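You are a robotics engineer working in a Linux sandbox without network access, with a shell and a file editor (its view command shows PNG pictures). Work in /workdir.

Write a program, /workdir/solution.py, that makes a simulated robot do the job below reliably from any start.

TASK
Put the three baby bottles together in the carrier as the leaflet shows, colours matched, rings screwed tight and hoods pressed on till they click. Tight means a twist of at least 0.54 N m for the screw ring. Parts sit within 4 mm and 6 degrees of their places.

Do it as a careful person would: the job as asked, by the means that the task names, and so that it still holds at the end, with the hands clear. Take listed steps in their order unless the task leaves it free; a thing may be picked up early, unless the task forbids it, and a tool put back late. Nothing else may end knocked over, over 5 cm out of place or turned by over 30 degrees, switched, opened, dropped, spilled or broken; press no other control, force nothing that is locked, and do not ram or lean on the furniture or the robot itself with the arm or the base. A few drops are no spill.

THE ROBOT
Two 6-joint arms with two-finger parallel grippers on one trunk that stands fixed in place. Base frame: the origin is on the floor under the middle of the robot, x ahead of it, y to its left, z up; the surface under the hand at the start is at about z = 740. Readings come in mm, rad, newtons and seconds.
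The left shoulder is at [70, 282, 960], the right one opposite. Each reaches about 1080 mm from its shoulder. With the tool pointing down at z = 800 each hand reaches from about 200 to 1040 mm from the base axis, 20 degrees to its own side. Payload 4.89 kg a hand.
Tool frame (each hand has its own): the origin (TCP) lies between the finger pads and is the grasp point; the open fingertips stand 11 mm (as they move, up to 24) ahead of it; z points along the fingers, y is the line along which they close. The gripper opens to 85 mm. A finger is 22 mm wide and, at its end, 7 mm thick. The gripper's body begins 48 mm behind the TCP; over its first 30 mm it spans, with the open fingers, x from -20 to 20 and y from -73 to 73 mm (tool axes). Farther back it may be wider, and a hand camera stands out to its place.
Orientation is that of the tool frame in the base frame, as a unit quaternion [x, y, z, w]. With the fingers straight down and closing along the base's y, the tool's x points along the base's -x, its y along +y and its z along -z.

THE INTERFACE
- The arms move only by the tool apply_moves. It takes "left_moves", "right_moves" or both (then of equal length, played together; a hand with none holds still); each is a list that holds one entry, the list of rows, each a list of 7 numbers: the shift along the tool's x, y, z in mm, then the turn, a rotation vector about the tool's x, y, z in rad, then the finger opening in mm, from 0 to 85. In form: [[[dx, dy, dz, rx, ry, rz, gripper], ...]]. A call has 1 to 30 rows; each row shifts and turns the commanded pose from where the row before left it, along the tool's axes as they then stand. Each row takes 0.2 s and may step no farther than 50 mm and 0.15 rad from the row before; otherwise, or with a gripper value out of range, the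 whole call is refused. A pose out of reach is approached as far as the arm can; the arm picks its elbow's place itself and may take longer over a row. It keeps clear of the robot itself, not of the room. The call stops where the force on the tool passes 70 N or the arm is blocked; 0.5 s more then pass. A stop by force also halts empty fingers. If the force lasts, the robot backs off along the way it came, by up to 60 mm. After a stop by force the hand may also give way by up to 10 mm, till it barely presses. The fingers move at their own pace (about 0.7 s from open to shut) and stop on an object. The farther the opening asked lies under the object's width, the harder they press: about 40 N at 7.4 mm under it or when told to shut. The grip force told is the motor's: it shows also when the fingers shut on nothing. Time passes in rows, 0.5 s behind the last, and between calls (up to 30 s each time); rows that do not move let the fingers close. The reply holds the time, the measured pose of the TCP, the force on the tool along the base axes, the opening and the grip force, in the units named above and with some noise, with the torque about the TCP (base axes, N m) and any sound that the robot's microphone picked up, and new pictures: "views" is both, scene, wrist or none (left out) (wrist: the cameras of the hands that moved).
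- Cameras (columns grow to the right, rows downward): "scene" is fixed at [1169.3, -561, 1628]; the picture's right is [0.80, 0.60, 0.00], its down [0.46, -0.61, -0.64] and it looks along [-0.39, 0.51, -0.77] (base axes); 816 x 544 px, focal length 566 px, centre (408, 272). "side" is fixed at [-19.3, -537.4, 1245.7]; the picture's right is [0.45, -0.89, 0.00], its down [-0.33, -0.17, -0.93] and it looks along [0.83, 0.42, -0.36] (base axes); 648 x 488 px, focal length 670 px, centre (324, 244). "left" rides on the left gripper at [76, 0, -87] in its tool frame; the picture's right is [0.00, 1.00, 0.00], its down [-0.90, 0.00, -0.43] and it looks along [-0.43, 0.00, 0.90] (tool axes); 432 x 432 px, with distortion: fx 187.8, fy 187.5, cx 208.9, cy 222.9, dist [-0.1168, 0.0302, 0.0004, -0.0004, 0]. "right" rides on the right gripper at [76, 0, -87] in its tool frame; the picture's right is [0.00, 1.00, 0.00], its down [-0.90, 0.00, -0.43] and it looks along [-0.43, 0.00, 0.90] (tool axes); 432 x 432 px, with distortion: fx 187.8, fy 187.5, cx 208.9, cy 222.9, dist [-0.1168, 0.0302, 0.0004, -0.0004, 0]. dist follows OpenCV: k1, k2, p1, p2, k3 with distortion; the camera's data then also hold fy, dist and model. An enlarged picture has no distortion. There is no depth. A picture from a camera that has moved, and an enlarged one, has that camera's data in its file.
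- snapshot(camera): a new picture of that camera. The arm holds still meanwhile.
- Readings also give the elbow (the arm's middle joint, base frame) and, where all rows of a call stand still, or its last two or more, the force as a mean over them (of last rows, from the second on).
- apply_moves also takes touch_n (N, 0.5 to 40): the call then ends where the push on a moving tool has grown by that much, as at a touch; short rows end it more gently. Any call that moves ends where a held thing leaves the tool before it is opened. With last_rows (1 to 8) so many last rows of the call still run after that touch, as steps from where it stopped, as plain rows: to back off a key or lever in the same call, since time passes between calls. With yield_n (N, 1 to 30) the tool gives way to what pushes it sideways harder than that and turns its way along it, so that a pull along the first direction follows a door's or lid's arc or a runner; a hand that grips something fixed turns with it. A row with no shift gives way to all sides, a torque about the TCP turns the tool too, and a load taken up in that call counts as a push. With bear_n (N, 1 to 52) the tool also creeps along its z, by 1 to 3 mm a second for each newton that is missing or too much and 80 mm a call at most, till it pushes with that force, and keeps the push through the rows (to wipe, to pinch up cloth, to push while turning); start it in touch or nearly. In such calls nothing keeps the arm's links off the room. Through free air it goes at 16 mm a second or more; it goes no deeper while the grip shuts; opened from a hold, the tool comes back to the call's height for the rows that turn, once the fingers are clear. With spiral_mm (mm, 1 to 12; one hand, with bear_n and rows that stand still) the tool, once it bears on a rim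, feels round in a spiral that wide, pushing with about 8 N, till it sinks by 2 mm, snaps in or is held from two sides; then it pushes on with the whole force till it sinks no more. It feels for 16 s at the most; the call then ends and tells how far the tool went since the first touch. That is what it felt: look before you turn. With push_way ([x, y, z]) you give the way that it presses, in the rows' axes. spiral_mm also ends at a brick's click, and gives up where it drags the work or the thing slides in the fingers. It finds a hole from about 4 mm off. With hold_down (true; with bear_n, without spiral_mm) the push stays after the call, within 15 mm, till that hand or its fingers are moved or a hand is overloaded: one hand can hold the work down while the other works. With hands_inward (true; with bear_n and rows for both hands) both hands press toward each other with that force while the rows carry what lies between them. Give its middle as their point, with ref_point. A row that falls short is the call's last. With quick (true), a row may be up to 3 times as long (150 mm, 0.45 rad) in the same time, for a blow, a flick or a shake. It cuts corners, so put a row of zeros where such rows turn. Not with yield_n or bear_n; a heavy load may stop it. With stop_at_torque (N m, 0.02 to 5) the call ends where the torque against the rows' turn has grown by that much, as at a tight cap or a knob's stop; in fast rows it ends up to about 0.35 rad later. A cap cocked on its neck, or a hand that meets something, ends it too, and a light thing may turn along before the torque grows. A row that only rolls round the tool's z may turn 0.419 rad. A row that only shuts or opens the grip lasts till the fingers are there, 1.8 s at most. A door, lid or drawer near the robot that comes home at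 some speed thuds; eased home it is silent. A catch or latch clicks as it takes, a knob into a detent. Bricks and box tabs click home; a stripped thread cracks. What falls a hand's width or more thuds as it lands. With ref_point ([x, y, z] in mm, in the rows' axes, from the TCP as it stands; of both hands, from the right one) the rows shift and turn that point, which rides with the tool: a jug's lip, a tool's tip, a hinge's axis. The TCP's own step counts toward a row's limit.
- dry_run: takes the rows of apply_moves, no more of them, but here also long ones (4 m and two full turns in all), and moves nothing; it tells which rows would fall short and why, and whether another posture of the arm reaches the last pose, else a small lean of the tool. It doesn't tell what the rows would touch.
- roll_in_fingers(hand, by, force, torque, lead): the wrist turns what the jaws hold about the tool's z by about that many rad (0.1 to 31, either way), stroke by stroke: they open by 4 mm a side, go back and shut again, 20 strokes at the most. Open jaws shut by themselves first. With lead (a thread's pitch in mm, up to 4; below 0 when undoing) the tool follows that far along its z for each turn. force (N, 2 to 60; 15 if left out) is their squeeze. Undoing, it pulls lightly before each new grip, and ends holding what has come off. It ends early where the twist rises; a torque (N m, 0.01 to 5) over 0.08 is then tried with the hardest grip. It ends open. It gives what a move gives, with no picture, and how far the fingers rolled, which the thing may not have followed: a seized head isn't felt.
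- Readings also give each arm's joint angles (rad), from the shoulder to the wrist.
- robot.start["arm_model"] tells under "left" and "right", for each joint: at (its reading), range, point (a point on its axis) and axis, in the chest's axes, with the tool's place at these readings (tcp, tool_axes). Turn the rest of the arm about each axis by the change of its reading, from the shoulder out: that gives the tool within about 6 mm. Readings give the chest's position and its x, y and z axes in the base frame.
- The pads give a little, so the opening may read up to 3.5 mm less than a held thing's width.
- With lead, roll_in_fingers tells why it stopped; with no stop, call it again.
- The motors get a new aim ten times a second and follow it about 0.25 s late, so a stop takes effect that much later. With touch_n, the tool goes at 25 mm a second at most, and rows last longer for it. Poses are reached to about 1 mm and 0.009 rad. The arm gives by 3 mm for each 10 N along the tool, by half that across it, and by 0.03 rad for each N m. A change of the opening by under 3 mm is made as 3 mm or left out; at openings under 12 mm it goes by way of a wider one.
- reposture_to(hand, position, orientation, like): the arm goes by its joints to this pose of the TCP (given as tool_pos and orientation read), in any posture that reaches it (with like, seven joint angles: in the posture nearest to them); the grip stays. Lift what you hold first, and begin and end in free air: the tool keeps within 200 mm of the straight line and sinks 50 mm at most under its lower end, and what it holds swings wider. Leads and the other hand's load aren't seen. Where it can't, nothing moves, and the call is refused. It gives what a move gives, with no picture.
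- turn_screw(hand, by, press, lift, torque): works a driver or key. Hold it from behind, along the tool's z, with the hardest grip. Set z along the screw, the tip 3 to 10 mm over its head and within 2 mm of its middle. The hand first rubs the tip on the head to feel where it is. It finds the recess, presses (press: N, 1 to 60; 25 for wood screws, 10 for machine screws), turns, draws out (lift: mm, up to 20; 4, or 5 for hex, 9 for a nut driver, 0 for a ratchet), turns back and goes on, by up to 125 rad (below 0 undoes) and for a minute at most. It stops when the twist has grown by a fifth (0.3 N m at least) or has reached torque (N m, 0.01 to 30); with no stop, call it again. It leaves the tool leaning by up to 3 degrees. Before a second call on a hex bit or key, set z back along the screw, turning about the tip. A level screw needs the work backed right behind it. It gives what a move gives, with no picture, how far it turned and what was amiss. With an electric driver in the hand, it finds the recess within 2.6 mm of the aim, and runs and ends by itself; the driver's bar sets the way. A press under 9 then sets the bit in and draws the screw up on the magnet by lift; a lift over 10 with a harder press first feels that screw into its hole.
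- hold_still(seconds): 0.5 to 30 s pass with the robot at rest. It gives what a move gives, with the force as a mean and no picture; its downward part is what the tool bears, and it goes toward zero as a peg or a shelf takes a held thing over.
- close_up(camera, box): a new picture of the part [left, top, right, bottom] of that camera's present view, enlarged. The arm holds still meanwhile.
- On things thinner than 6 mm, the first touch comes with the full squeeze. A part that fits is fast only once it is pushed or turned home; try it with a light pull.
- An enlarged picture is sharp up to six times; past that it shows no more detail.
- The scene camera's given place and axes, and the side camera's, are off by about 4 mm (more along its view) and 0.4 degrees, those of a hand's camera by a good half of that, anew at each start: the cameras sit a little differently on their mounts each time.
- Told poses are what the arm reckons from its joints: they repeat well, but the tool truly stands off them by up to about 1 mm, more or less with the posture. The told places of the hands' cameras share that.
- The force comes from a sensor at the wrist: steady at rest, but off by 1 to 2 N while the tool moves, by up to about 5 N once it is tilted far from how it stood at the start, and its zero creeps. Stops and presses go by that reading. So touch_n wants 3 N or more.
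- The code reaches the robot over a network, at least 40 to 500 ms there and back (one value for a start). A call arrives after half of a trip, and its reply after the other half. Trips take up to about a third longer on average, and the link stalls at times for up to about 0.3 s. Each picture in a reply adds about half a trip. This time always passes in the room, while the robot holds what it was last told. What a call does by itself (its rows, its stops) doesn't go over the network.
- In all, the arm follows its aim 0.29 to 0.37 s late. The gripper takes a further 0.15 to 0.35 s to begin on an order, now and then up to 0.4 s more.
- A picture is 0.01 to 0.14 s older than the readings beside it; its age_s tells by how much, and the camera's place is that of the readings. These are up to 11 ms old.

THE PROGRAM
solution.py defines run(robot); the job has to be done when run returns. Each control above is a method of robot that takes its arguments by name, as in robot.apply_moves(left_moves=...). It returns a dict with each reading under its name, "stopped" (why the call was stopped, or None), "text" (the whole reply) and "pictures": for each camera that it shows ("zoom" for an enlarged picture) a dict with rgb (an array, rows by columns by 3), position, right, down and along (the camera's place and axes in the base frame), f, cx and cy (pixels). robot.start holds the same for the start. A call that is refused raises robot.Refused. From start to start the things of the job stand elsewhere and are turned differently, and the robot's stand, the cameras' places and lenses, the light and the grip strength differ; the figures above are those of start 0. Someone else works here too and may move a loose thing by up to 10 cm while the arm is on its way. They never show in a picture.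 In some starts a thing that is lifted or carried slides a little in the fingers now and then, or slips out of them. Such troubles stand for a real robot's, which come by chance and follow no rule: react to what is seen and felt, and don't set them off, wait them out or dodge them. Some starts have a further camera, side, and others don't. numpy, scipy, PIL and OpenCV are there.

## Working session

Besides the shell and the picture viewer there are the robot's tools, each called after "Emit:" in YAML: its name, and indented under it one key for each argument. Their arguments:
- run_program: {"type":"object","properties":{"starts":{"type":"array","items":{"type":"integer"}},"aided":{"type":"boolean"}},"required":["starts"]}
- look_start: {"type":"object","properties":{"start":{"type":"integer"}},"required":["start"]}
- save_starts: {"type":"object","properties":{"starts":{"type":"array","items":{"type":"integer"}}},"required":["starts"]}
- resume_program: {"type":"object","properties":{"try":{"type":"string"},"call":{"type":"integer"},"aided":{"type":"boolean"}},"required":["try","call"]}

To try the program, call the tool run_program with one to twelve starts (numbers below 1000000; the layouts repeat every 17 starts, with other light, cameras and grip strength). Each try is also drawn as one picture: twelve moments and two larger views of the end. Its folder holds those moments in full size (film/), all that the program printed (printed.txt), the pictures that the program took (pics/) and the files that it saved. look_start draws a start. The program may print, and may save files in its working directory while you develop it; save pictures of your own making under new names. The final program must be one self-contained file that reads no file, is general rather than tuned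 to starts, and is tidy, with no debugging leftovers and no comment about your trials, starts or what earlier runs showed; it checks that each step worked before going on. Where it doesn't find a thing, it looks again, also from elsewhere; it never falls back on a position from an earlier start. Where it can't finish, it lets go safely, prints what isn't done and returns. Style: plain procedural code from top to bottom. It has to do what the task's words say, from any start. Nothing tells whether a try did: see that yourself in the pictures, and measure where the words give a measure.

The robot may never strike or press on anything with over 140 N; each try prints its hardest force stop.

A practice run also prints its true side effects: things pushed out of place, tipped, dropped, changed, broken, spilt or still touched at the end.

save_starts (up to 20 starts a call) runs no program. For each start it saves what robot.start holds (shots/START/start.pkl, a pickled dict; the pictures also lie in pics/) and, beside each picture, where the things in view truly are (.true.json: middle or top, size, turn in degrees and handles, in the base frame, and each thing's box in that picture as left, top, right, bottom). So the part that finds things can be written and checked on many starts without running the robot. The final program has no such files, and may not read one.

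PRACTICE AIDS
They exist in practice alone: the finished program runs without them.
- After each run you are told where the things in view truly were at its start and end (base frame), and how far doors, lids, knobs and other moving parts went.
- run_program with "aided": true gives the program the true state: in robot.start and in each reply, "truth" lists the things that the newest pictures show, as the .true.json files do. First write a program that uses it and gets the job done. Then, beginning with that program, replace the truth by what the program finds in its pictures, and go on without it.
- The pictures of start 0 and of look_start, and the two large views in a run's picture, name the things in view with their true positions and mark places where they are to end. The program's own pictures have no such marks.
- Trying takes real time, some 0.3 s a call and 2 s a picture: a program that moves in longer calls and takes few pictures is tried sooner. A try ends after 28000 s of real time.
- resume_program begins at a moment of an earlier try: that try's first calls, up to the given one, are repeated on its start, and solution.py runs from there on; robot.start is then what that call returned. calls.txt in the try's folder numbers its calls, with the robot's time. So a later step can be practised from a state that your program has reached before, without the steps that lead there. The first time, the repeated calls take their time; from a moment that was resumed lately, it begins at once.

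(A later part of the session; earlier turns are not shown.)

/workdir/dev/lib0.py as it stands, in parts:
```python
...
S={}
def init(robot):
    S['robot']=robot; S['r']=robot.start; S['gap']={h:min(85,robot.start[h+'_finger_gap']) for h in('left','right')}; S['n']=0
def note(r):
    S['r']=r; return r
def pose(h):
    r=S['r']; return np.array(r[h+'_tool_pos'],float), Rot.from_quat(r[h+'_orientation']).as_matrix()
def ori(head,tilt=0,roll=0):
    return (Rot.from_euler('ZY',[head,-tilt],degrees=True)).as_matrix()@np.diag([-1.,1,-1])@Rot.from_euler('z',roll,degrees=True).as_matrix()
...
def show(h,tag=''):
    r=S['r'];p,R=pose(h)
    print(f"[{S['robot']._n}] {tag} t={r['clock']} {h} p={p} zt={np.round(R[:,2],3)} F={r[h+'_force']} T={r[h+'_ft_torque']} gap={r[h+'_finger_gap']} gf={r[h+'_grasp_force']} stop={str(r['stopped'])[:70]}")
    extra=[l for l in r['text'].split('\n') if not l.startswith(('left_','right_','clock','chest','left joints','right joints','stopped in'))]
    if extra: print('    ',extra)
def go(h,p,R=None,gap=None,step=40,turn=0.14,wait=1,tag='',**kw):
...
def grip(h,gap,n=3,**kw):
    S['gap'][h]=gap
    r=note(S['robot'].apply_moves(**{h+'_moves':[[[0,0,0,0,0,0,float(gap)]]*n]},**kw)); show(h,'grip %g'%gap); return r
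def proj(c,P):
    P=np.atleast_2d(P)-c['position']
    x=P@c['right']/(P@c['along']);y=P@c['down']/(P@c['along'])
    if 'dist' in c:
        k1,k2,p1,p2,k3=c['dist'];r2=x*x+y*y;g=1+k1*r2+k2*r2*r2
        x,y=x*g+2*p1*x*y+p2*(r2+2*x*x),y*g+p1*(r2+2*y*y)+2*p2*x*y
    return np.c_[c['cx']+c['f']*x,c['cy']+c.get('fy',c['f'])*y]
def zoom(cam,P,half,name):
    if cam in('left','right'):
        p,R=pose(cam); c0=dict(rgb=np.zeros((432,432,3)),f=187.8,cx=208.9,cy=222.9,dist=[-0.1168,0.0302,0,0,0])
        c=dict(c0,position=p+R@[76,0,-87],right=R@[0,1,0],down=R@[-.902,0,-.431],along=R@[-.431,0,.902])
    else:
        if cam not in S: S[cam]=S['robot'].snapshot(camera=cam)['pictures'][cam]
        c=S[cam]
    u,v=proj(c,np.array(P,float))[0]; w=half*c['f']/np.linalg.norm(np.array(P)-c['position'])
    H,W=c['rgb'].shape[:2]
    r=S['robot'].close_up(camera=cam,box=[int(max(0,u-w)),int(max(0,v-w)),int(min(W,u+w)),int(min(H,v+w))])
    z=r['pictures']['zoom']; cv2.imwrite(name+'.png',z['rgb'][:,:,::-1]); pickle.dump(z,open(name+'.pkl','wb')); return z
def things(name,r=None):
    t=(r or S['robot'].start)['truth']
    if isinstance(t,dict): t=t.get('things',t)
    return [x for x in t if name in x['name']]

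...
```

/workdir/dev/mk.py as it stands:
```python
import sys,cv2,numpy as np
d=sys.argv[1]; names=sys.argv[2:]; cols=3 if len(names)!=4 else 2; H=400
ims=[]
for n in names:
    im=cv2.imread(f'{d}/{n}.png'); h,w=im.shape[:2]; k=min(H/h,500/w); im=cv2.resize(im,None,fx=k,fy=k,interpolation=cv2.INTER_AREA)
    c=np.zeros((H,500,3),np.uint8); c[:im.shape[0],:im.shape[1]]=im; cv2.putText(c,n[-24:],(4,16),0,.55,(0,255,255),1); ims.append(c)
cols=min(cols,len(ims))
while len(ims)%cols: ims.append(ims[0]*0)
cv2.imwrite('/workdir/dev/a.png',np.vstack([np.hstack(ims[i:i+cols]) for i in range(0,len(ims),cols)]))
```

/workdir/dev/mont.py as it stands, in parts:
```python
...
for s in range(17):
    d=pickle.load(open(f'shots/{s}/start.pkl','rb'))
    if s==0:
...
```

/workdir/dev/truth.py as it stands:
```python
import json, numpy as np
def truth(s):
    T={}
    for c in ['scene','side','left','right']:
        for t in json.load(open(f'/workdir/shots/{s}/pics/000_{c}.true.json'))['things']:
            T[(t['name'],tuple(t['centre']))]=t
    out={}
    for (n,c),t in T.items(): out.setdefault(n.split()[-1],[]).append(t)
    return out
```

View /workdir/dev/a.png

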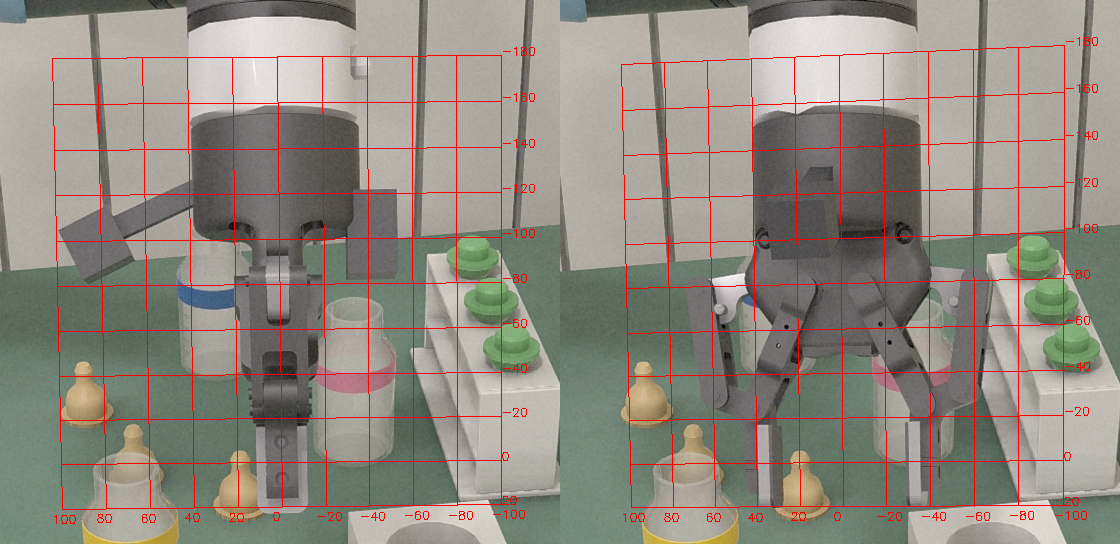

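```bash
cd /workdir; cat > dev/plan.py <<'E'
import pickle, numpy as np, sys
sys.path.insert(0,'dev')
from truth import truth
L=np.array([60,420]);R=np.array([60,-420])
rad=dict(bottle=26,teat=17.5,ring=24.5,hood=24.5,tube=45)
def clear(X,obs):
    u=np.stack([np.cos(X[:,2]),np.sin(X[:,2])],1)
    d=obs[None,:,:2]-X[:,None,:2]
    a=np.abs((d*u[:,None]).sum(2))-135; b=np.abs(d[...,0]*u[:,None,1]-d[...,1]*u[:,None,0])-42
    return (np.hypot(np.maximum(a,0),np.maximum(b,0))-obs[:,2]).min(1)
for lim,liml,mg in((885,995,12),(875,985,15),(860,975,15)):
  print(lim,liml,mg)
  for s in range(17):
    T=truth(s); c=T['carrier'][0]; x0=np.array([*c['centre'][:2],np.radians(c['yaw'])])
    obs=np.array([[*t['centre'][:2],rad[k]] for k in rad for t in T[k]])
    G=np.stack(np.meshgrid(np.arange(-200,21,5),np.arange(-120,121,5),np.radians(np.arange(-45,46,3))),-1).reshape(-1,3)
    X=x0+G; u=np.stack([np.cos(X[:,2]),np.sin(X[:,2])],1)
    W=np.stack([X[:,:2]+k*90*u for k in(-1,0,1)],1)
    ok=(np.linalg.norm(W-R,axis=2).max(1)<=lim)&(np.linalg.norm(W-L,axis=2).max(1)<=liml)&(clear(X,obs)>=mg)
    n1=ok.sum()
    c0=clear(x0[None],obs)[0]
    for t in(.25,.5,.75): ok&=clear(x0+G*t,obs)>=min(c0,mg)-4
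    cost=np.hypot(G[:,0],G[:,1])+np.abs(G[:,2])*90
    if ok.any():
        i=np.argmin(np.where(ok,cost,1e9)); print('  ',s,n1,ok.sum(),G[i,:2],round(np.degrees(G[i,2])),round(np.degrees(X[i,2])),round(c0))
    else: print('  ',s,n1,'none')
E
python3 dev/plan.py
```

```text
885 995 12
   0 18941 15608 [-45. -20.] 0 -110 36
   1 14310 10021 [-20.  -5.] 0 -105 40
   2 128 none
   3 10998 2916 [-15. -20.] 3 -99 25
   4 5576 3761 [-25. -15.] 0 -94 40
   5 16346 12135 [-10.  -5.] 0 -102 35
   6 1577 273 [-35. -15.] 0 -96 20
   7 454 81 [-65. -25.] -21 -85 35
   8 4587 3540 [-40. -35.] 0 -92 38
   9 19809 19413 [-50. -30.] 0 -118 35
   10 9 9 [-55. -25.] 15 -90 36
   11 9941 8702 [-15.   0.] 0 -78 39
   12 1624 264 [-10.  -5.] 0 -83 41
   13 13988 2981 [0. 0.] 3 -77 21
   14 8272 3983 [0. 0.] 9 -84 18
   15 6831 4735 [-70. -40.] 0 -115 57
   16 31385 27054 [-15. -10.] 0 -102 35
875 985 15
   0 16037 12800 [-50. -30.] 0 -110 36
   1 11279 7241 [-30. -10.] 0 -105 40
   2 52 none
   3 9012 1564 [-20. -15.] 9 -93 25
   4 3796 2115 [-20. -20.] 9 -85 40
   5 13392 9220 [-20.  -5.] 0 -102 35
   6 921 45 [-40. -25.] 0 -96 20
   7 192 1 [-75. -45.] -27 -91 35
   8 2860 1947 [-55. -30.] 0 -92 38
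   9 16923 16513 [-60. -30.] 0 -118 35
   10 0 none
   11 8080 6847 [-25.   0.] 0 -78 39
   12 1023 20 [-15. -15.] 0 -83 41
   13 11666 1262 [-5. -5.] 3 -77 21
   14 6672 2931 [-20. -10.] 0 -93 18
   15 5257 3254 [-85. -35.] 0 -115 57
   16 28893 23937 [-20. -20.] 0 -102 35
860 975 15
   0 13649 10803 [-65. -35.] 0 -110 36
   1 9022 5362 [-35. -30.] 0 -105 40
   2 44 none
   3 8316 1072 [-30. -10.] 15 -87 25
   4 2798 1184 [-45. -30.] 0 -94 40
   5 11756 7593 [-35. -10.] 0 -102 35
   6 815 1 [-60. -35.] 0 -96 20
   7 152 none
   8 1952 1040 [-70. -35.] 0 -92 38
   9 14453 14060 [-75. -35.] 0 -118 35
   10 0 none
   11 6985 5878 [-40.   0.] 0 -78 39
   12 1003 none
   13 11080 752 [-25. -20.] 0 -80 21
   14 6192 2501 [-35. -15.] 0 -93 18
   15 4406 2455 [-100.  -30.] 3 -112 57
   16 26893 22206 [-35. -25.] 0 -102 35
```

```bash
cd /workdir; cat > dev/e6.py <<'E'
def st():
    print('    ',[(t['name'].split()[-1],t['centre'],t['yaw'],t['tilt']) for t in things('',S['robot'].snapshot(camera='scene')) if abs(t['centre'][1]+60)<40 and t['name'].split()[-1] in('bottle','ring','carrier')])
def run(robot):
    init(robot)
    h='right'; W=np.array([851,-61.5])
    grip(h,57)
    go(h,[*W,865],ori(-20))
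    R=ori(-20,58); t=R[:,2]; c=np.array([*W,800.])-8*t
    go('left',c-150*t,R,gap=68)
    go('left',c-50*t,R)
    go('left',c,R,touch_n=8)
    zoom('left',[*W,800],70,'hold0')
    grip('left',40)
    zoom('side',[*W,850],120,'hold1')
    zoom('scene',[*W,850],150,'hold2')
    st()
    for i in range(12):
        z=pose(h)[0][2]
        go(h,[*W,z],ori(30),gap=57,turn=0.3 if 0 else 0.14)
        grip(h,45,n=1)
        r=note(robot.apply_moves(right_moves=[[[0,0,0.0333,0,0,0.07,45]]*25],stop_at_torque=0.3)); show(h,'turn'); show('left'); st()
        if r['stopped']: break
        grip(h,57,n=1)
    grip(h,35,n=1)
    for i in range(10):
        r=note(robot.apply_moves(right_moves=[[[0,0,0,0,0,0.02,35]]*2+[[0,0,0,0,0,0,35]]*3])); show(h,'creep %.1f'%np.degrees(np.arctan2(pose(h)[1][0,1],pose(h)[1][1,1]))); print(r['left_ft_torque'])
        st()
        if abs(r['right_ft_torque'][2])>0.9: break
E
cat dev/lib0.py dev/e6.py > solution.py
```

```text
(no output)
```

Emit:
resume_program:
  try: "006_start0"
  call: 62
  aided: true

```text
start 0: the program ran to its end; ended at 344 s after 87 calls; force stops 0; side effects: bp feeder is still touched; bp collar is still touched; picture: runs/010_start0/film.png
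truly, at the start (base frame, mm): bottle carrier middle [850.0, -61.0, 757.0], turned -110.0 degrees; vented bottle middle [796.0, 217.0, 790.0], turned -83.0 degrees; vent tube middle [971.0, 286.0, 795.0], turned -62.0 degrees; latex teat middle [748.0, 320.0, 759.0], turned -62.0 degrees; vented bottle middle [839.0, 140.0, 790.0], turned -94.0 degrees; vent tube middle [1001.0, 229.0, 795.0], turned -62.0 degrees; latex teat middle [711.0, 238.0, 759.0], turned -105.0 degrees; vented bottle middle [875.0, 277.0, 790.0], turned -95.0 degrees; vent tube middle [1031.0, 171.0, 795.0], turned -62.0 degrees; latex teat middle [669.0, 98.0, 759.0], turned -78.0 degrees; screw ring middle [783.0, -469.0, 750.0], turned -55.0 degrees; bottle hood middle [801.0, -290.0, 763.0], turned -79.0 degrees; screw ring middle [721.0, -264.0, 750.0], turned -82.0 degrees; bottle hood middle [903.0, -376.0, 763.0], turned -84.0 degrees; screw ring middle [747.0, -376.0, 750.0], turned -87.0 degrees; bottle hood middle [883.0, -272.0, 763.0], turned -64.0 degrees
truly, at the end (base frame, mm): bottle carrier middle [851.0, -62.0, 757.0], turned -110.0 degrees; vented bottle middle [796.0, 217.0, 790.0], turned -83.0 degrees; vent tube middle [851.0, -66.0, 815.0], turned -90.0 degrees; latex teat middle [748.0, 320.0, 759.0], turned -62.0 degrees; vented bottle middle [852.0, -65.0, 796.0], turned -100.0 degrees; vent tube middle [1001.0, 229.0, 795.0], turned -62.0 degrees; latex teat middle [711.0, 238.0, 759.0], turned -105.0 degrees; vented bottle middle [875.0, 277.0, 790.0], turned -95.0 degrees; vent tube middle [1031.0, 171.0, 795.0], turned -62.0 degrees; latex teat middle [851.0, -67.0, 869.0], turned -89.0 degrees; screw ring middle [783.0, -469.0, 750.0], turned -55.0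 degrees; bottle hood middle [801.0, -290.0, 763.0], turned -79.0 degrees; screw ring middle [851.0, -66.0, 848.0], turned -71.0 degrees; bottle hood middle [903.0, -376.0, 763.0], turned -84.0 degrees; screw ring middle [747.0, -376.0, 750.0], turned -87.0 degrees; bottle hood middle [883.0, -272.0, 763.0], turned -64.0 degrees
, 797.0], -99.0, 3), ('ring', [852.0, -68.0, 848.0], -56.0, 3)]
[73] grip 57 t=321.2 right p=[850.7 -62.  861.3] zt=[ 0.002  0.006 -1.   ] F=[-0.5, 0.1, -0.5] T=[0.0, -0.07, 0.0] gap=56.8 gf=0.1 stop=None
[74] grip 35 t=323.1 right p=[851.8 -61.5 862.3] zt=[ 0.009  0.009 -1.   ] F=[3.3, 1.2, 1.0] T=[0.11, -0.13, 0.02] gap=47.2 gf=39.4 stop=None
[75] creep 73.6 t=325.2 right p=[851.2 -64.9 862.5] zt=[ 0.014  0.009 -1.   ] F=[1.2, 11.6, 1.7] T=[0.34, -0.12, -0.01] gap=47.2 gf=40.0 stop=None
[0.26, -0.13, 0.0]
     [('carrier', [851.0, -62.0, 757.0], -110.0, 0), ('bottle', [852.0, -65.0, 796.0], -98.0, 1), ('ring', [852.0, -66.0, 848.0], -59.0, 1)]
[77] creep 75.8 t=328.1 right p=[851.3 -65.  862.4] zt=[ 0.016  0.011 -1.   ] F=[1.6, 11.2, 2.2] T=[0.27, -0.09, 0.04] gap=47.2 gf=39.8 stop=None
[0.23, -0.15, -0.12]
     [('carrier', [851.0, -62.0, 757.0], -110.0, 0), ('bottle', [852.0, -65.0, 797.0], -98.0, 2), ('ring', [851.0, -66.0, 848.0], -61.0, 2)]
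[79] creep 78.3 t=331.1 right p=[851.3 -65.1 862.4] zt=[ 0.013  0.01  -1.   ] F=[1.6, 11.5, 2.5] T=[0.23, -0.07, 0.05] gap=47.2 gf=40.0 stop=None
[0.23, -0.14, -0.14]
     [('carrier', [851.0, -62.0, 757.0], -110.0, 0), ('bottle', [852.0, -65.0, 797.0], -98.0, 2), ('ring', [851.0, -66.0, 848.0], -64.0, 2)]
[81] creep 80.0 t=333.9 right p=[851.3 -65.1 862.4] zt=[ 0.015  0.011 -1.   ] F=[1.8, 11.5, 3.5] T=[0.16, -0.04, 0.3] gap=47.2 gf=40.0 stop=None
[0.3, -0.11, -0.41]
     [('carrier', [851.0, -62.0, 757.0], -110.0, 0), ('bottle', [852.0, -65.0, 796.0], -99.0, 2), ('ring', [851.0, -66.0, 848.0], -65.0, 2)]
[83] creep 81.7 t=336.9 right p=[851.6 -64.9 862.3] zt=[ 0.011  0.009 -1.   ] F=[-0.3, 10.1, 2.4] T=[0.24, -0.29, 0.53] gap=47.2 gf=39.3 stop=None
[0.09, 0.24, -0.61]
     [('carrier', [851.0, -62.0, 757.0], -110.0, 0), ('bottle', [852.0, -65.0, 796.0], -99.0, 1), ('ring', [852.0, -66.0, 848.0], -67.0, 2)]
[85] creep 83.9 t=339.9 right p=[851.4 -65.  862.3] zt=[ 0.015  0.016 -1.   ] F=[-0.5, 9.3, 3.0] T=[0.5, 0.11, 0.78] gap=47.2 gf=40.0 stop=None
[-0.09, -0.16, -0.84]
     [('carrier', [851.0, -62.0, 757.0], -110.0, 0), ('bottle', [852.0, -65.0, 796.0], -99.0, 1), ('ring', [851.0, -66.0, 848.0], -69.0, 2)]
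[87] creep 85.6 t=342.9 right p=[851.4 -65.1 862.3] zt=[ 0.015  0.019 -1.   ] F=[0.7, 9.9, 2.7] T=[0.62, -0.04, 0.95] gap=47.2 gf=39.2 stop=None
[-0.21, -0.07, -0.96]
     [('carrier', [851.0, -62.0, 757.0], -110.0, 0), ('bottle', [852.0, -65.0, 796.0], -100.0, 2), ('ring', [851.0, -66.0, 848.0], -71.0, 2)]
```

```bash
cd /workdir; cat runs/010_start0/printed.txt | grep -v "grip 57\|grip 45"| cut -c1-250 | head -50; python3 dev/mk.py runs/010_start0 hold0 hold1 hold2
```

```text
[3]  go [851.  -61.5 865. ] t=119.5 right p=[851.2 -61.6 859.8] zt=[-0.001  0.004 -1.   ] F=[-1.1, 0.1, 0.1] T=[0.0, -0.14, -0.01] gap=57.6 gf=0.1 stop=None
[4]  go [725.1 -15.7 883.7] t=122.4 left p=[725.8 -15.2 883. ] zt=[ 0.799 -0.284 -0.53 ] F=[1.7, -0.7, -0.4] T=[0.04, 0.02, 0.09] gap=68.0 gf=0.0 stop=None
[5]  go [804.8 -44.7 830.7] t=124.3 left p=[804.  -45.5 831.5] zt=[ 0.796 -0.293 -0.529] F=[1.7, -0.5, -0.4] T=[0.02, 0.0, 0.08] gap=68.0 gf=0.1 stop=None
[6]  go [844.6 -59.2 804.2] t=127.7 left p=[844.8 -59.2 804.2] zt=[ 0.797 -0.291 -0.529] F=[1.0, -0.5, -0.1] T=[0.03, -0.01, 0.11] gap=68.0 gf=0.1 stop=None
[8] grip 40 t=130.8 left p=[844.8 -59.2 804.3] zt=[ 0.797 -0.293 -0.529] F=[0.9, -0.3, 0.0] T=[0.02, -0.05, 0.12] gap=51.2 gf=40.0 stop=None
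     [('carrier', [850.0, -61.0, 757.0], -110.0, 0), ('bottle', [852.0, -60.0, 796.0], -101.0, 0), ('ring', [852.0, -60.0, 851.0], -82.0, 0)]
[14]  go [851.  -61.5 859.9] t=137.5 right p=[850.8 -61.9 859.9] zt=[ 0.003 -0.003 -1.   ] F=[-0.3, 0.1, 0.1] T=[-0.01, -0.04, -0.01] gap=57.6 gf=0.0 stop=None
[16] turn t=145.4 right p=[851.3 -59.5 859.1] zt=[ 0.002 -0.001 -1.   ] F=[1.4, 5.6, 0.0] T=[0.12, -0.11, 0.05] gap=48.4 gf=18.3 stop=None
[16]  t=145.4 left p=[844.3 -60.5 804.4] zt=[ 0.796 -0.295 -0.528] F=[-0.9, -4.0, 2.4] T=[0.1, 0.1, -0.06] gap=51.2 gf=39.6 stop=None
     [('carrier', [850.0, -61.0, 757.0], -110.0, 0), ('bottle', [852.0, -62.0, 796.0], -101.0, 0), ('ring', [852.0, -62.0, 850.0], 178.0, 0)]
[19]  go [851.  -61.5 859.1] t=152.6 right p=[849.9 -64.2 860.3] zt=[-0.002  0.001 -1.   ] F=[-0.7, 0.0, -0.4] T=[-0.01, -0.09, -0.02] gap=57.6 gf=0.1 stop=None
[21] turn t=160.8 right p=[850.4 -60.  860.4] zt=[ 0.     0.014 -1.   ] F=[1.3, 11.7, -0.8] T=[0.38, -0.27, 0.0] gap=48.8 gf=17.9 stop=None
[21]  t=160.8 left p=[843.8 -62.  804.6] zt=[ 0.797 -0.29  -0.53 ] F=[-0.2, -8.4, 3.4] T=[0.36, 0.03, -0.02] gap=51.2 gf=39.5 stop=None
     [('carrier', [851.0, -61.0, 757.0], -110.0, 0), ('bottle', [851.0, -63.0, 796.0], -101.0, 1), ('ring', [852.0, -64.0, 849.0], 78.0, 1)]
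[24]  go [851.  -61.5 860.1] t=168.5 right p=[849.9 -68.1 860.2] zt=[-0.003 -0.011 -1.   ] F=[-0.5, 2.8, -1.2] T=[-0.02, -0.07, -0.06] gap=57.2 gf=0.5 stop=None
[26] turn t=177.2 right p=[850.3 -61.3 861.4] zt=[-0.003  0.007 -1.   ] F=[2.2, 16.3, 0.3] T=[0.38, -0.11, 0.08] gap=47.6 gf=17.9 stop=None
[26]  t=177.2 left p=[843.9 -63.9 804.6] zt=[ 0.8   -0.288 -0.527] F=[1.3, -13.3, 2.0] T=[0.72, -0.34, -0.09] gap=51.2 gf=39.7 stop=None
     [('carrier', [851.0, -62.0, 757.0], -110.0, 0), ('bottle', [852.0, -65.0, 797.0], -101.0, 2), ('ring', [852.0, -67.0, 850.0], 64.0, 2)]
[29]  go [851.  -61.5 861.4] t=184.4 right p=[851.3 -69.4 861.1] zt=[ 0.002 -0.016 -1.   ] F=[-0.2, 3.7, 0.8] T=[-0.01, -0.01, -0.04] gap=58.0 gf=0.9 stop=None
[31] turn t=192.4 right p=[850.5 -63.2 862.5] zt=[-0.003 -0.005 -1.   ] F=[1.5, 19.5, 1.3] T=[0.24, 0.0, 0.1] gap=47.6 gf=18.0 stop=None
[31]  t=192.4 left p=[844.  -64.5 805. ] zt=[ 0.799 -0.287 -0.528] F=[2.6, -15.3, 2.2] T=[0.97, -0.24, -0.09] gap=51.2 gf=39.5 stop=None
     [('carrier', [851.0, -62.0, 757.0], -110.0, 0), ('bottle', [852.0, -65.0, 797.0], -100.0, 3), ('ring', [852.0, -68.0, 850.0], 64.0, 3)]
[34]  go [851.  -61.5 862.2] t=200.3 right p=[851.3 -70.2 862.4] zt=[ 0.015 -0.002 -1.   ] F=[-1.4, 6.8, 2.6] T=[0.18, 0.01, -0.06] gap=58.8 gf=4.1 stop=None
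[36] turn t=209.0 right p=[852.3 -68.3 862.3] zt=[ 0.016 -0.002 -1.   ] F=[2.6, 11.5, 1.0] T=[0.27, -0.04, 0.01] gap=47.6 gf=18.2 stop=None
[36]  t=209.0 left p=[843.6 -63.7 804.7] zt=[ 0.798 -0.295 -0.525] F=[0.5, -11.5, 2.3] T=[0.41, -0.06, -0.11] gap=51.2 gf=39.5 stop=None
     [('carrier', [851.0, -62.0, 757.0], -110.0, 0), ('bottle', [851.0, -65.0, 797.0], -100.0, 2), ('ring', [852.0, -67.0, 849.0], 65.0, 2)]
[39]  go [851.  -61.5 862.6] t=216.2 right p=[850.3 -68.1 860.1] zt=[-0.005 -0.003 -1.   ] F=[0.3, 0.1, 0.1] T=[0.04, 0.03, -0.02] gap=56.8 gf=0.2 stop=None
[41] turn t=224.1 right p=[850.3 -62.7 860.7] zt=[-0.    0.01 -1.  ] F=[1.5, 11.8, -0.3] T=[0.27, -0.06, 0.08] gap=48.8 gf=18.5 stop=None
[41]  t=224.1 left p=[843.7 -63.6 804.5] zt=[ 0.797 -0.293 -0.527] F=[1.3, -11.5, 1.6] T=[0.39, -0.13, -0.11] gap=51.2 gf=38.8 stop=None
     [('carrier', [851.0, -62.0, 757.0], -110.0, 0), ('bottle', [851.0, -65.0, 797.0], -100.0, 2), ('ring', [851.0, -67.0, 849.0], 56.0, 2)]
[44]  go [851.  -61.5 860.7] t=231.4 right p=[850.6 -66.9 860. ] zt=[-0.004 -0.016 -1.   ] F=[0.0, -0.2, 0.0] T=[0.02, -0.02, -0.02] gap=58.0 gf=0.1 stop=None
[46] turn t=239.5 right p=[850.3 -62.6 860.4] zt=[-0.007 -0.003 -1.   ] F=[2.7, 11.7, -1.0] T=[0.28, 0.16, 0.08] gap=47.6 gf=18.7 stop=None
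[46]  t=239.5 left p=[843.7 -63.8 804.4] zt=[ 0.798 -0.295 -0.525] F=[-0.8, -11.6, 1.2] T=[0.46, -0.39, -0.1] gap=51.2 gf=39.0 stop=None
     [('carrier', [851.0, -62.0, 757.0], -110.0, 0), ('bottle', [851.0, -65.0, 797.0], -99.0, 2), ('ring', [851.0, -67.0, 849.0], 5.0, 2)]
[49]  go [851.  -61.5 860.4] t=247.1 right p=[851.4 -68.  860.3] zt=[ 0.003 -0.005 -1.   ] F=[-0.3, 1.5, 0.4] T=[0.03, 0.02, -0.03] gap=57.2 gf=1.1 stop=None
[51] turn t=255.2 right p=[850.7 -63.1 861.2] zt=[ 0.001  0.002 -1.   ] F=[-0.2, 14.1, 1.2] T=[0.12, 0.01, 0.05] gap=48.0 gf=18.3 stop=None
[51]  t=255.2 left p=[844.1 -63.7 804.5] zt=[ 0.796 -0.291 -0.53 ] F=[0.8, -11.8, 1.7] T=[0.47, -0.14, -0.1] gap=50.8 gf=39.2 stop=None
     [('carrier', [851.0, -62.0, 757.0], -110.0, 0), ('bottle', [852.0, -65.0, 797.0], -99.0, 2), ('ring', [852.0, -67.0, 849.0], 1.0, 2)]
[54]  go [851.  -61.5 861. ] t=262.5 right p=[851.1 -67.7 860.5] zt=[ 0.001 -0.01  -1.   ] F=[0.2, 0.8, -0.8] T=[0.03, 0.04, -0.02] gap=57.2 gf=0.4 stop=None
[56] turn t=270.5 right p=[850.8 -63.  861.6] zt=[-0.003 -0.    -1.   ] F=[0.3, 13.7, 1.8] T=[0.08, 0.21, 0.07] gap=48.4 gf=18.7 stop=None
[56]  t=270.5 left p=[843.9 -63.8 804.4] zt=[ 0.797 -0.292 -0.528] F=[1.0, -12.0, 2.9] T=[0.62, -0.1, -0.1] gap=50.8 gf=38.8 stop=None
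     [('carrier', [851.0, -62.0, 757.0], -110.0, 0), ('bottle', [852.0, -65.0, 797.0], -99.0, 2), ('ring', [852.0, -67.0, 848.0], -32.0, 2)]
[59]  go [851.  -61.5 861.7] t=278.4 right p=[851.4 -69.4 860.5] zt=[ 0.003 -0.005 -1.   ] F=[0.1, 2.9, -0.4] T=[-0.02, 0.0, -0.05] gap=58.0 gf=1.3 stop=None
[61] turn t=286.5 right p=[850.6 -63.3 861.9] zt=[ 0.001  0.004 -1.   ] F=[1.5, 17.6, 2.6] T=[0.18, -0.01, 0.07] gap=47.6 gf=17.6 stop=None
[61]  t=286.5 left p=[844.1 -64.2 804.8] zt=[ 0.799 -0.287 -0.528] F=[0.7, -14.1, 2.2] T=[0.8, -0.25, -0.02] gap=50.8 gf=38.3 stop=None
     [('carrier', [851.0, -62.0, 757.0], -110.0, 0), ('bottle', [852.0, -65.0, 797.0], -99.0, 3), ('ring', [852.0, -68.0, 848.0], -56.0, 3)]
[64]  go [851.  -61.5 861.6] t=294.0 right p=[852.  -68.7 861. ] zt=[ 0.01  -0.006 -1.   ] F=[-0.5, 2.7, 0.3] T=[0.07, -0.11, -0.05] gap=57.2 gf=1.1 stop=None
[66] turn t=302.1 right p=[851.1 -63.9 861.7] zt=[ 0.    -0.003 -1.   ] F=[-1.1, 15.7, 2.4] T=[0.07, 0.19, 0.07] gap=47.6 gf=17.9 stop=None
[66]  t=302.1 left p=[844.1 -64.1 804.4] zt=[ 0.799 -0.289 -0.528] F=[1.3, -13.9, 2.1] T=[0.81, -0.28, -0.04] gap=50.8 gf=38.2 stop=None
     [('carrier', [851.0, -62.0, 757.0], -110.0, 0), ('bottle', [852.0, -65.0, 797.0], -99.0, 3), ('ring', [852.0, -68.0, 848.0], -56.0, 3)]
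```

View /workdir/dev/a.png

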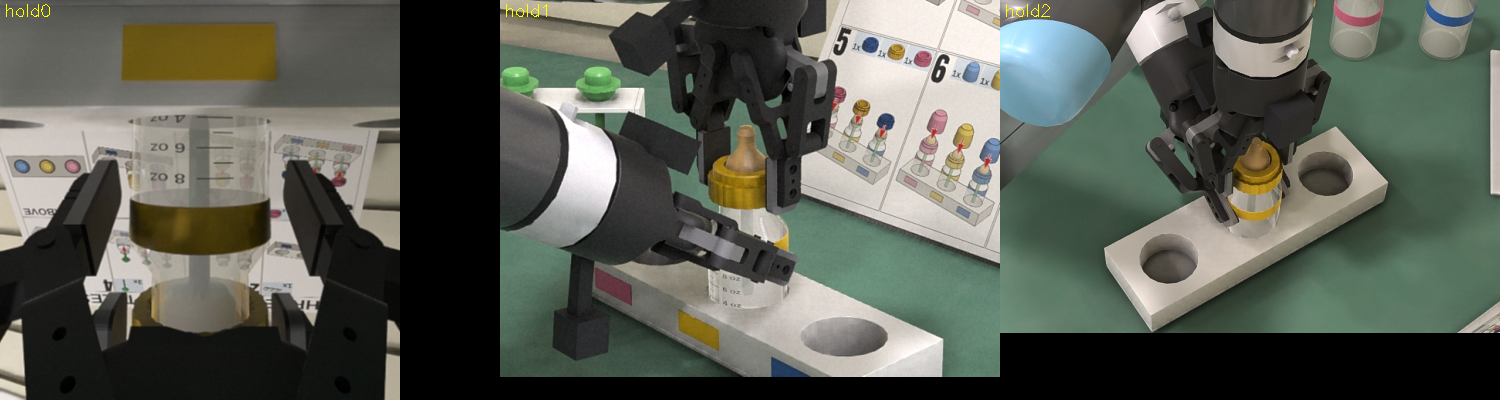

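```bash
cd /workdir; cat > dev/orth.py <<'E'
import pickle, numpy as np, cv2, sys
sys.path.insert(0,'dev')
from lib0 import proj
ims=[]
for s in range(17):
    c=pickle.load(open(f'shots/{s}/start.pkl','rb'))['pictures']['scene']
    X,Y=np.meshgrid(np.arange(1400,500,-3.5),np.arange(700,-750,-3.5),indexing='ij')
    uv=proj(c,np.c_[X.ravel(),Y.ravel(),X.ravel()*0+740]).astype(np.float32).reshape(*X.shape,2)
    im=cv2.remap(c['rgb'],uv[...,0],uv[...,1],1)
    for x in(600,1000,1100): r=int((1400-x)/3.5); im[r,::2]=(255,0,0)
    for y in(500,0,-500): r=int((700-y)/3.5); im[::2,r]=(255,0,0)
    cv2.putText(im,str(s),(4,20),0,.7,(255,255,0),2); ims.append(im)
while len(ims)%4: ims.append(ims[0]*0)
cv2.imwrite('dev/a.png',np.vstack([np.hstack(ims[i:i+4]) for i in range(0,20,4)])[:,:,::-1])
E
python3 dev/orth.py
```

```text
(no output)
```

View /workdir/dev/a.png

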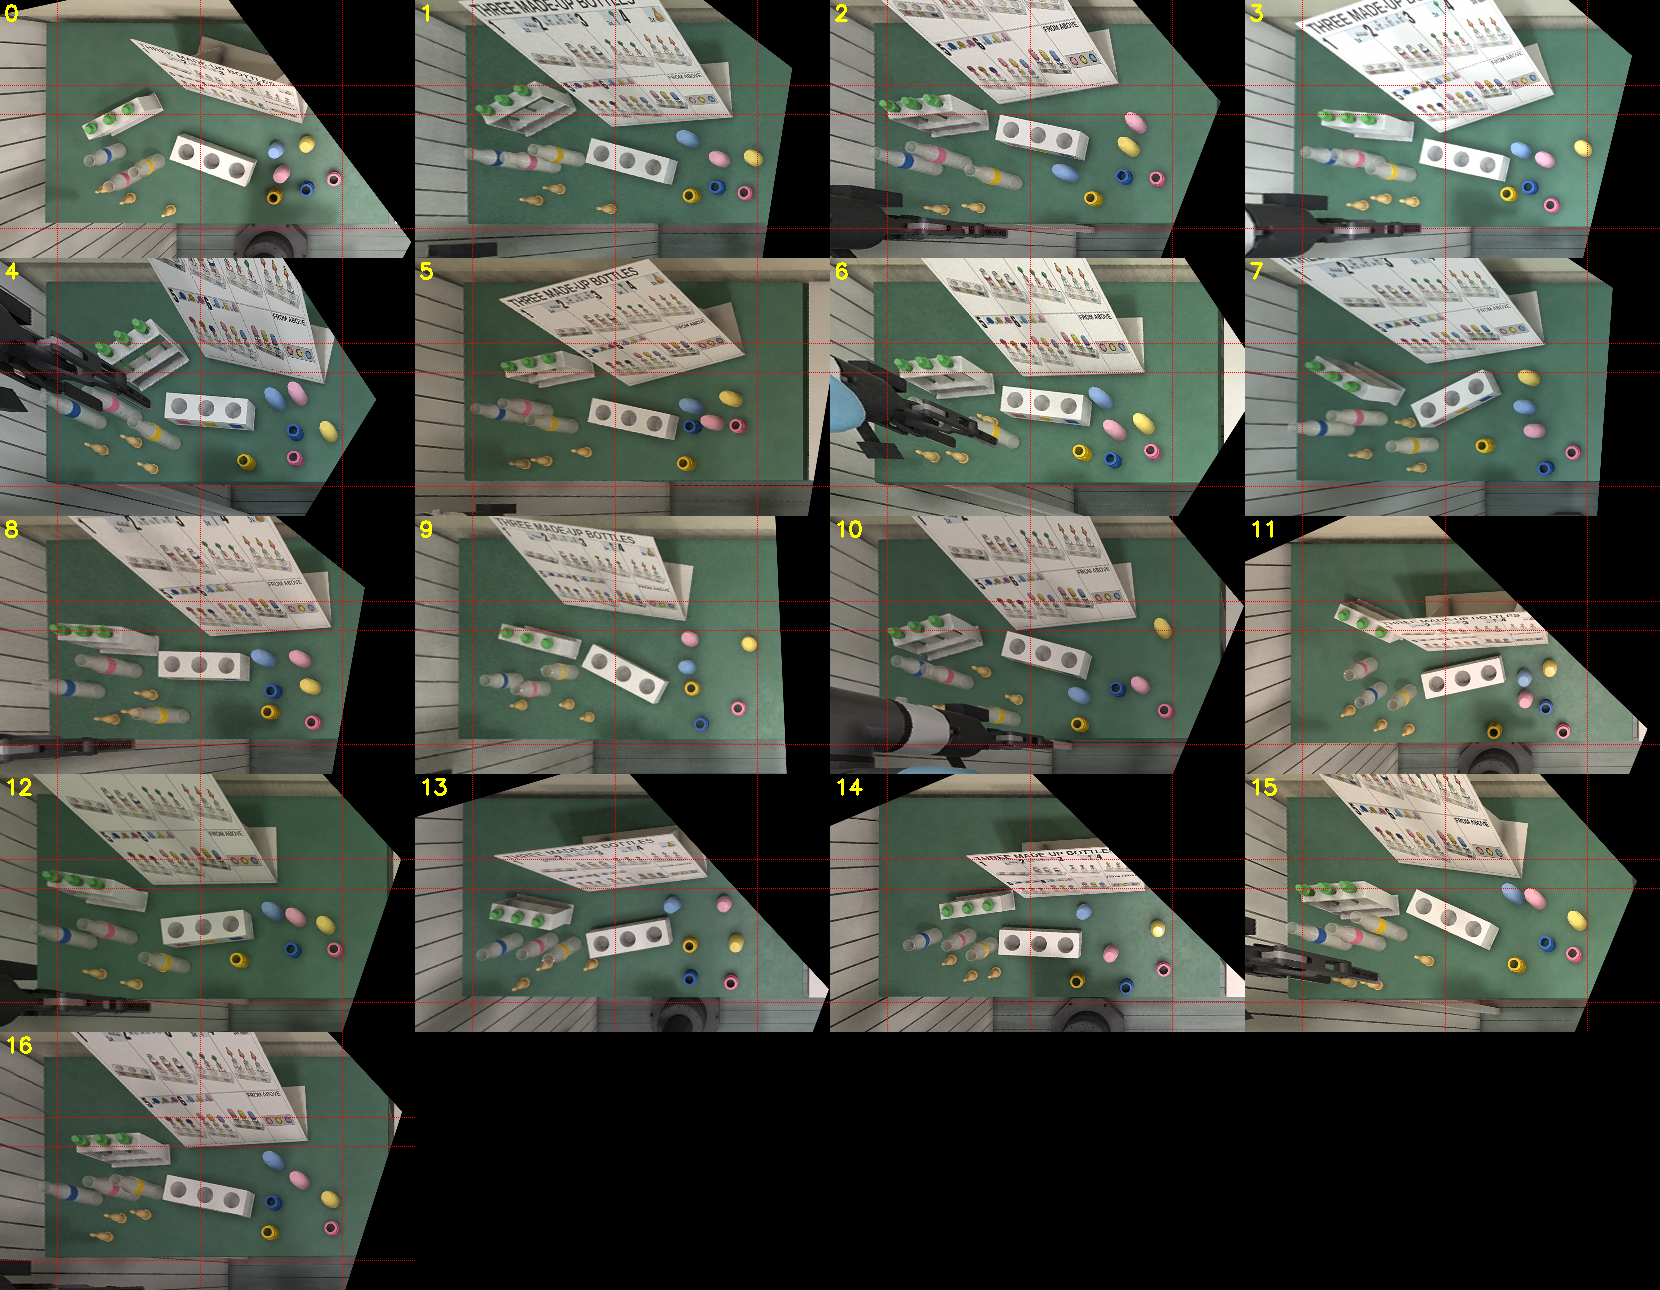

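```bash
cd /workdir; tail -2 runs/010_start0/calls.txt; cat > dev/e7.py <<'E'
def st():
    print('    ',[(t['name'].split()[-1],t['centre'],t['yaw'],t['tilt'],t['foot_top_z']) for t in things('',S['robot'].snapshot(camera='scene')) if abs(t['centre'][1]+40)<70])
def run(robot):
    init(robot)
    h='right'; W=np.array([851,-64.])
    grip(h,60)
    go(h,[*W,950])
    grip('left',68)
    p,R=pose('left'); go('left',p-150*R[:,2]); go('left',[600,250,1000],ori(0,20))
    st()
    v=np.array([903,-376.]); R=ori(0)
    go(h,[*v,900],R,gap=70)
    go(h,[*v,810],R,step=25)
    go(h,[*v,780],R,touch_n=6)
    grip(h,42)
    grip(h,36)
    zoom(h,[*v,763],60,'h_held')
    go(h,[*v,945],R)
    W=np.array(things('ring',robot.snapshot(camera='scene'))[1]['centre'][:2])
    go(h,[*W,945],R)
    go(h,[*W,915],R)
    zoom(h,[*W,860],60,'h_over')
    go(h,[*W,880],R,touch_n=6)
    zoom('side',[*W,860],60,'h_set')
    st()
    for f in(8,16,24,32,40,50):
        r=note(robot.apply_moves(right_moves=[[[0,0,0,0,0,0,36]]*5],bear_n=f)); show(h,'bear %d'%f); st()
        if 'click' in r['text']: break
    zoom('side',[*W,860],60,'h_set2')
    grip(h,36)
    go(h,pose(h)[0]+[0,0,5],step=2); st()
    go(h,pose(h)[0]+[-110,60,-4],step=8); st()
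    grip(h,70)
    go(h,pose(h)[0]+[0,0,100])
    st()
E
cat dev/lib0.py dev/e7.py > solution.py
```

```text
148 342.9 s apply_moves
149 343.4 s snapshot
```

Emit:
resume_program:
  try: "010_start0"
  call: 148
  aided: true

```text
start 0: the program ran to its end; ended at 416 s after 42 calls; force stops 0; side effects: none; picture: runs/011_start0/film.png
truly, at the start (base frame, mm): bottle carrier middle [850.0, -61.0, 757.0], turned -110.0 degrees; vented bottle middle [796.0, 217.0, 790.0], turned -83.0 degrees; vent tube middle [971.0, 286.0, 795.0], turned -62.0 degrees; latex teat middle [748.0, 320.0, 759.0], turned -62.0 degrees; vented bottle middle [839.0, 140.0, 790.0], turned -94.0 degrees; vent tube middle [1001.0, 229.0, 795.0], turned -62.0 degrees; latex teat middle [711.0, 238.0, 759.0], turned -105.0 degrees; vented bottle middle [875.0, 277.0, 790.0], turned -95.0 degrees; vent tube middle [1031.0, 171.0, 795.0], turned -62.0 degrees; latex teat middle [669.0, 98.0, 759.0], turned -78.0 degrees; screw ring middle [783.0, -469.0, 750.0], turned -55.0 degrees; bottle hood middle [801.0, -290.0, 763.0], turned -79.0 degrees; screw ring middle [721.0, -264.0, 750.0], turned -82.0 degrees; bottle hood middle [903.0, -376.0, 763.0], turned -84.0 degrees; screw ring middle [747.0, -376.0, 750.0], turned -87.0 degrees; bottle hood middle [883.0, -272.0, 763.0], turned -64.0 degrees
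truly, at the end (base frame, mm): bottle carrier middle [848.0, -23.0, 757.0], turned -105.0 degrees; vented bottle middle [796.0, 217.0, 790.0], turned -83.0 degrees; vent tube middle [847.0, -23.0, 815.0], turned -89.0 degrees; latex teat middle [748.0, 320.0, 759.0], turned -62.0 degrees; vented bottle middle [848.0, -24.0, 796.0], turned -89.0 degrees; vent tube middle [1001.0, 229.0, 795.0], turned -62.0 degrees; latex teat middle [711.0, 238.0, 759.0], turned -105.0 degrees; vented bottle middle [875.0, 277.0, 790.0], turned -95.0 degrees; vent tube middle [1031.0, 171.0, 795.0], turned -62.0 degrees; latex teat middle [848.0, -24.0, 868.0], turned -83.0 degrees; screw ring middle [783.0, -469.0, 750.0], turned -55.0 degrees; bottle hood middle [801.0, -290.0, 763.0], turned -79.0 degrees; screw ring middle [848.0, -24.0, 847.0], turned -77.0 degrees; bottle hood middle [848.0, -24.0, 874.0], turned -90.0 degrees; screw ring middle [747.0, -376.0, 750.0], turned -87.0 degrees; bottle hood middle [883.0, -272.0, 763.0], turned -64.0 degrees
, [836.0, 858.0]), ('hood', [853.0, -60.0, 873.0], -82.0, 0, [850.0, 897.0])]
[33] bear 50 t=399.3 right p=[854.6 -59.4 886.7] zt=[ 0.024  0.004 -1.   ] F=[-4.5, -2.2, 50.5] T=[-0.13, -0.02, -0.02] gap=48.4 gf=40.5 stop=None
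     [('carrier', [851.0, -61.0, 757.0], -110.0, 0, [740.0, 774.0]), ('tube', [854.0, -60.0, 815.0], -87.0, 1, [771.0, 859.0]), ('bottle', [854.0, -60.0, 796.0], -97.0, 1, [745.0, 846.0]), ('teat', [855.0, -60.0, 868.0], -85.0, 1, [849.0, 888.0]), ('ring', [854.0, -60.0, 847.0], -66.0, 1, [836.0, 858.0]), ('hood', [854.0, -60.0, 873.0], -82.0, 1, [850.0, 897.0])]
[36] grip 36 t=402.6 right p=[854.7 -59.4 886.5] zt=[ 0.024  0.004 -1.   ] F=[-4.0, -2.0, 50.2] T=[-0.14, 0.01, -0.03] gap=48.4 gf=39.9 stop=None
[37]  go [854.7 -59.4 891.5] t=404.7 right p=[854.3 -59.5 886.6] zt=[ 0.024  0.004 -1.   ] F=[-3.4, -1.7, 40.8] T=[-0.01, -0.17, -0.02] gap=48.4 gf=39.6 stop=None
     [('carrier', [851.0, -61.0, 757.0], -110.0, 0, [740.0, 774.0]), ('tube', [854.0, -60.0, 815.0], -87.0, 0, [771.0, 859.0]), ('bottle', [853.0, -60.0, 796.0], -96.0, 0, [745.0, 846.0]), ('teat', [854.0, -60.0, 868.0], -85.0, 0, [849.0, 888.0]), ('ring', [854.0, -60.0, 847.0], -66.0, 0, [836.0, 858.0]), ('hood', [854.0, -60.0, 873.0], -82.0, 0, [850.0, 897.0])]
[39]  go [7.443e+02 5.000e-01 8.826e+02] t=410.0 right p=[741.9  -0.9 860.1] zt=[ 0.004 -0.002 -1.   ] F=[1.4, -1.1, 1.1] T=[0.0, -0.12, -0.05] gap=50.4 gf=39.3 stop=None
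     [('carrier', [829.0, -18.0, 778.0], -105.0, 40, [738.0, 818.0]), ('tube', [783.0, -8.0, 818.0], -87.0, 50, [773.0, 864.0]), ('bottle', [798.0, -11.0, 807.0], -94.0, 50, [751.0, 863.0]), ('teat', [743.0, 1.0, 853.0], -88.0, 50, [823.0, 883.0]), ('ring', [760.0, -3.0, 840.0], -86.0, 50, [809.0, 871.0]), ('hood', [740.0, 0.0, 857.0], -94.0, 50, [821.0, 894.0])]
[41] grip 70 t=412.9 right p=[ 7.416e+02 -8.000e-01  8.599e+02] zt=[ 0.004 -0.002 -1.   ] F=[0.1, -0.6, -0.1] T=[0.1, -0.01, -0.01] gap=69.9 gf=0.0 stop=None
[42]  go [ 7.416e+02 -8.000e-01  9.599e+02] t=414.9 right p=[741.6  -1.4 959.7] zt=[ 0.004 -0.002 -1.   ] F=[-0.7, 0.0, -0.9] T=[0.0, -0.1, -0.03] gap=69.9 gf=0.0 stop=None
     [('carrier', [848.0, -23.0, 757.0], -105.0, 0, [740.0, 774.0]), ('tube', [847.0, -23.0, 815.0], -89.0, 0, [771.0, 859.0]), ('bottle', [848.0, -24.0, 796.0], -89.0, 0, [746.0, 846.0]), ('teat', [848.0, -24.0, 868.0], -83.0, 0, [849.0, 888.0]), ('ring', [848.0, -24.0, 847.0], -77.0, 0, [837.0, 858.0]), ('hood', [848.0, -24.0, 874.0], -90.0, 0, [851.0, 897.0])]
```

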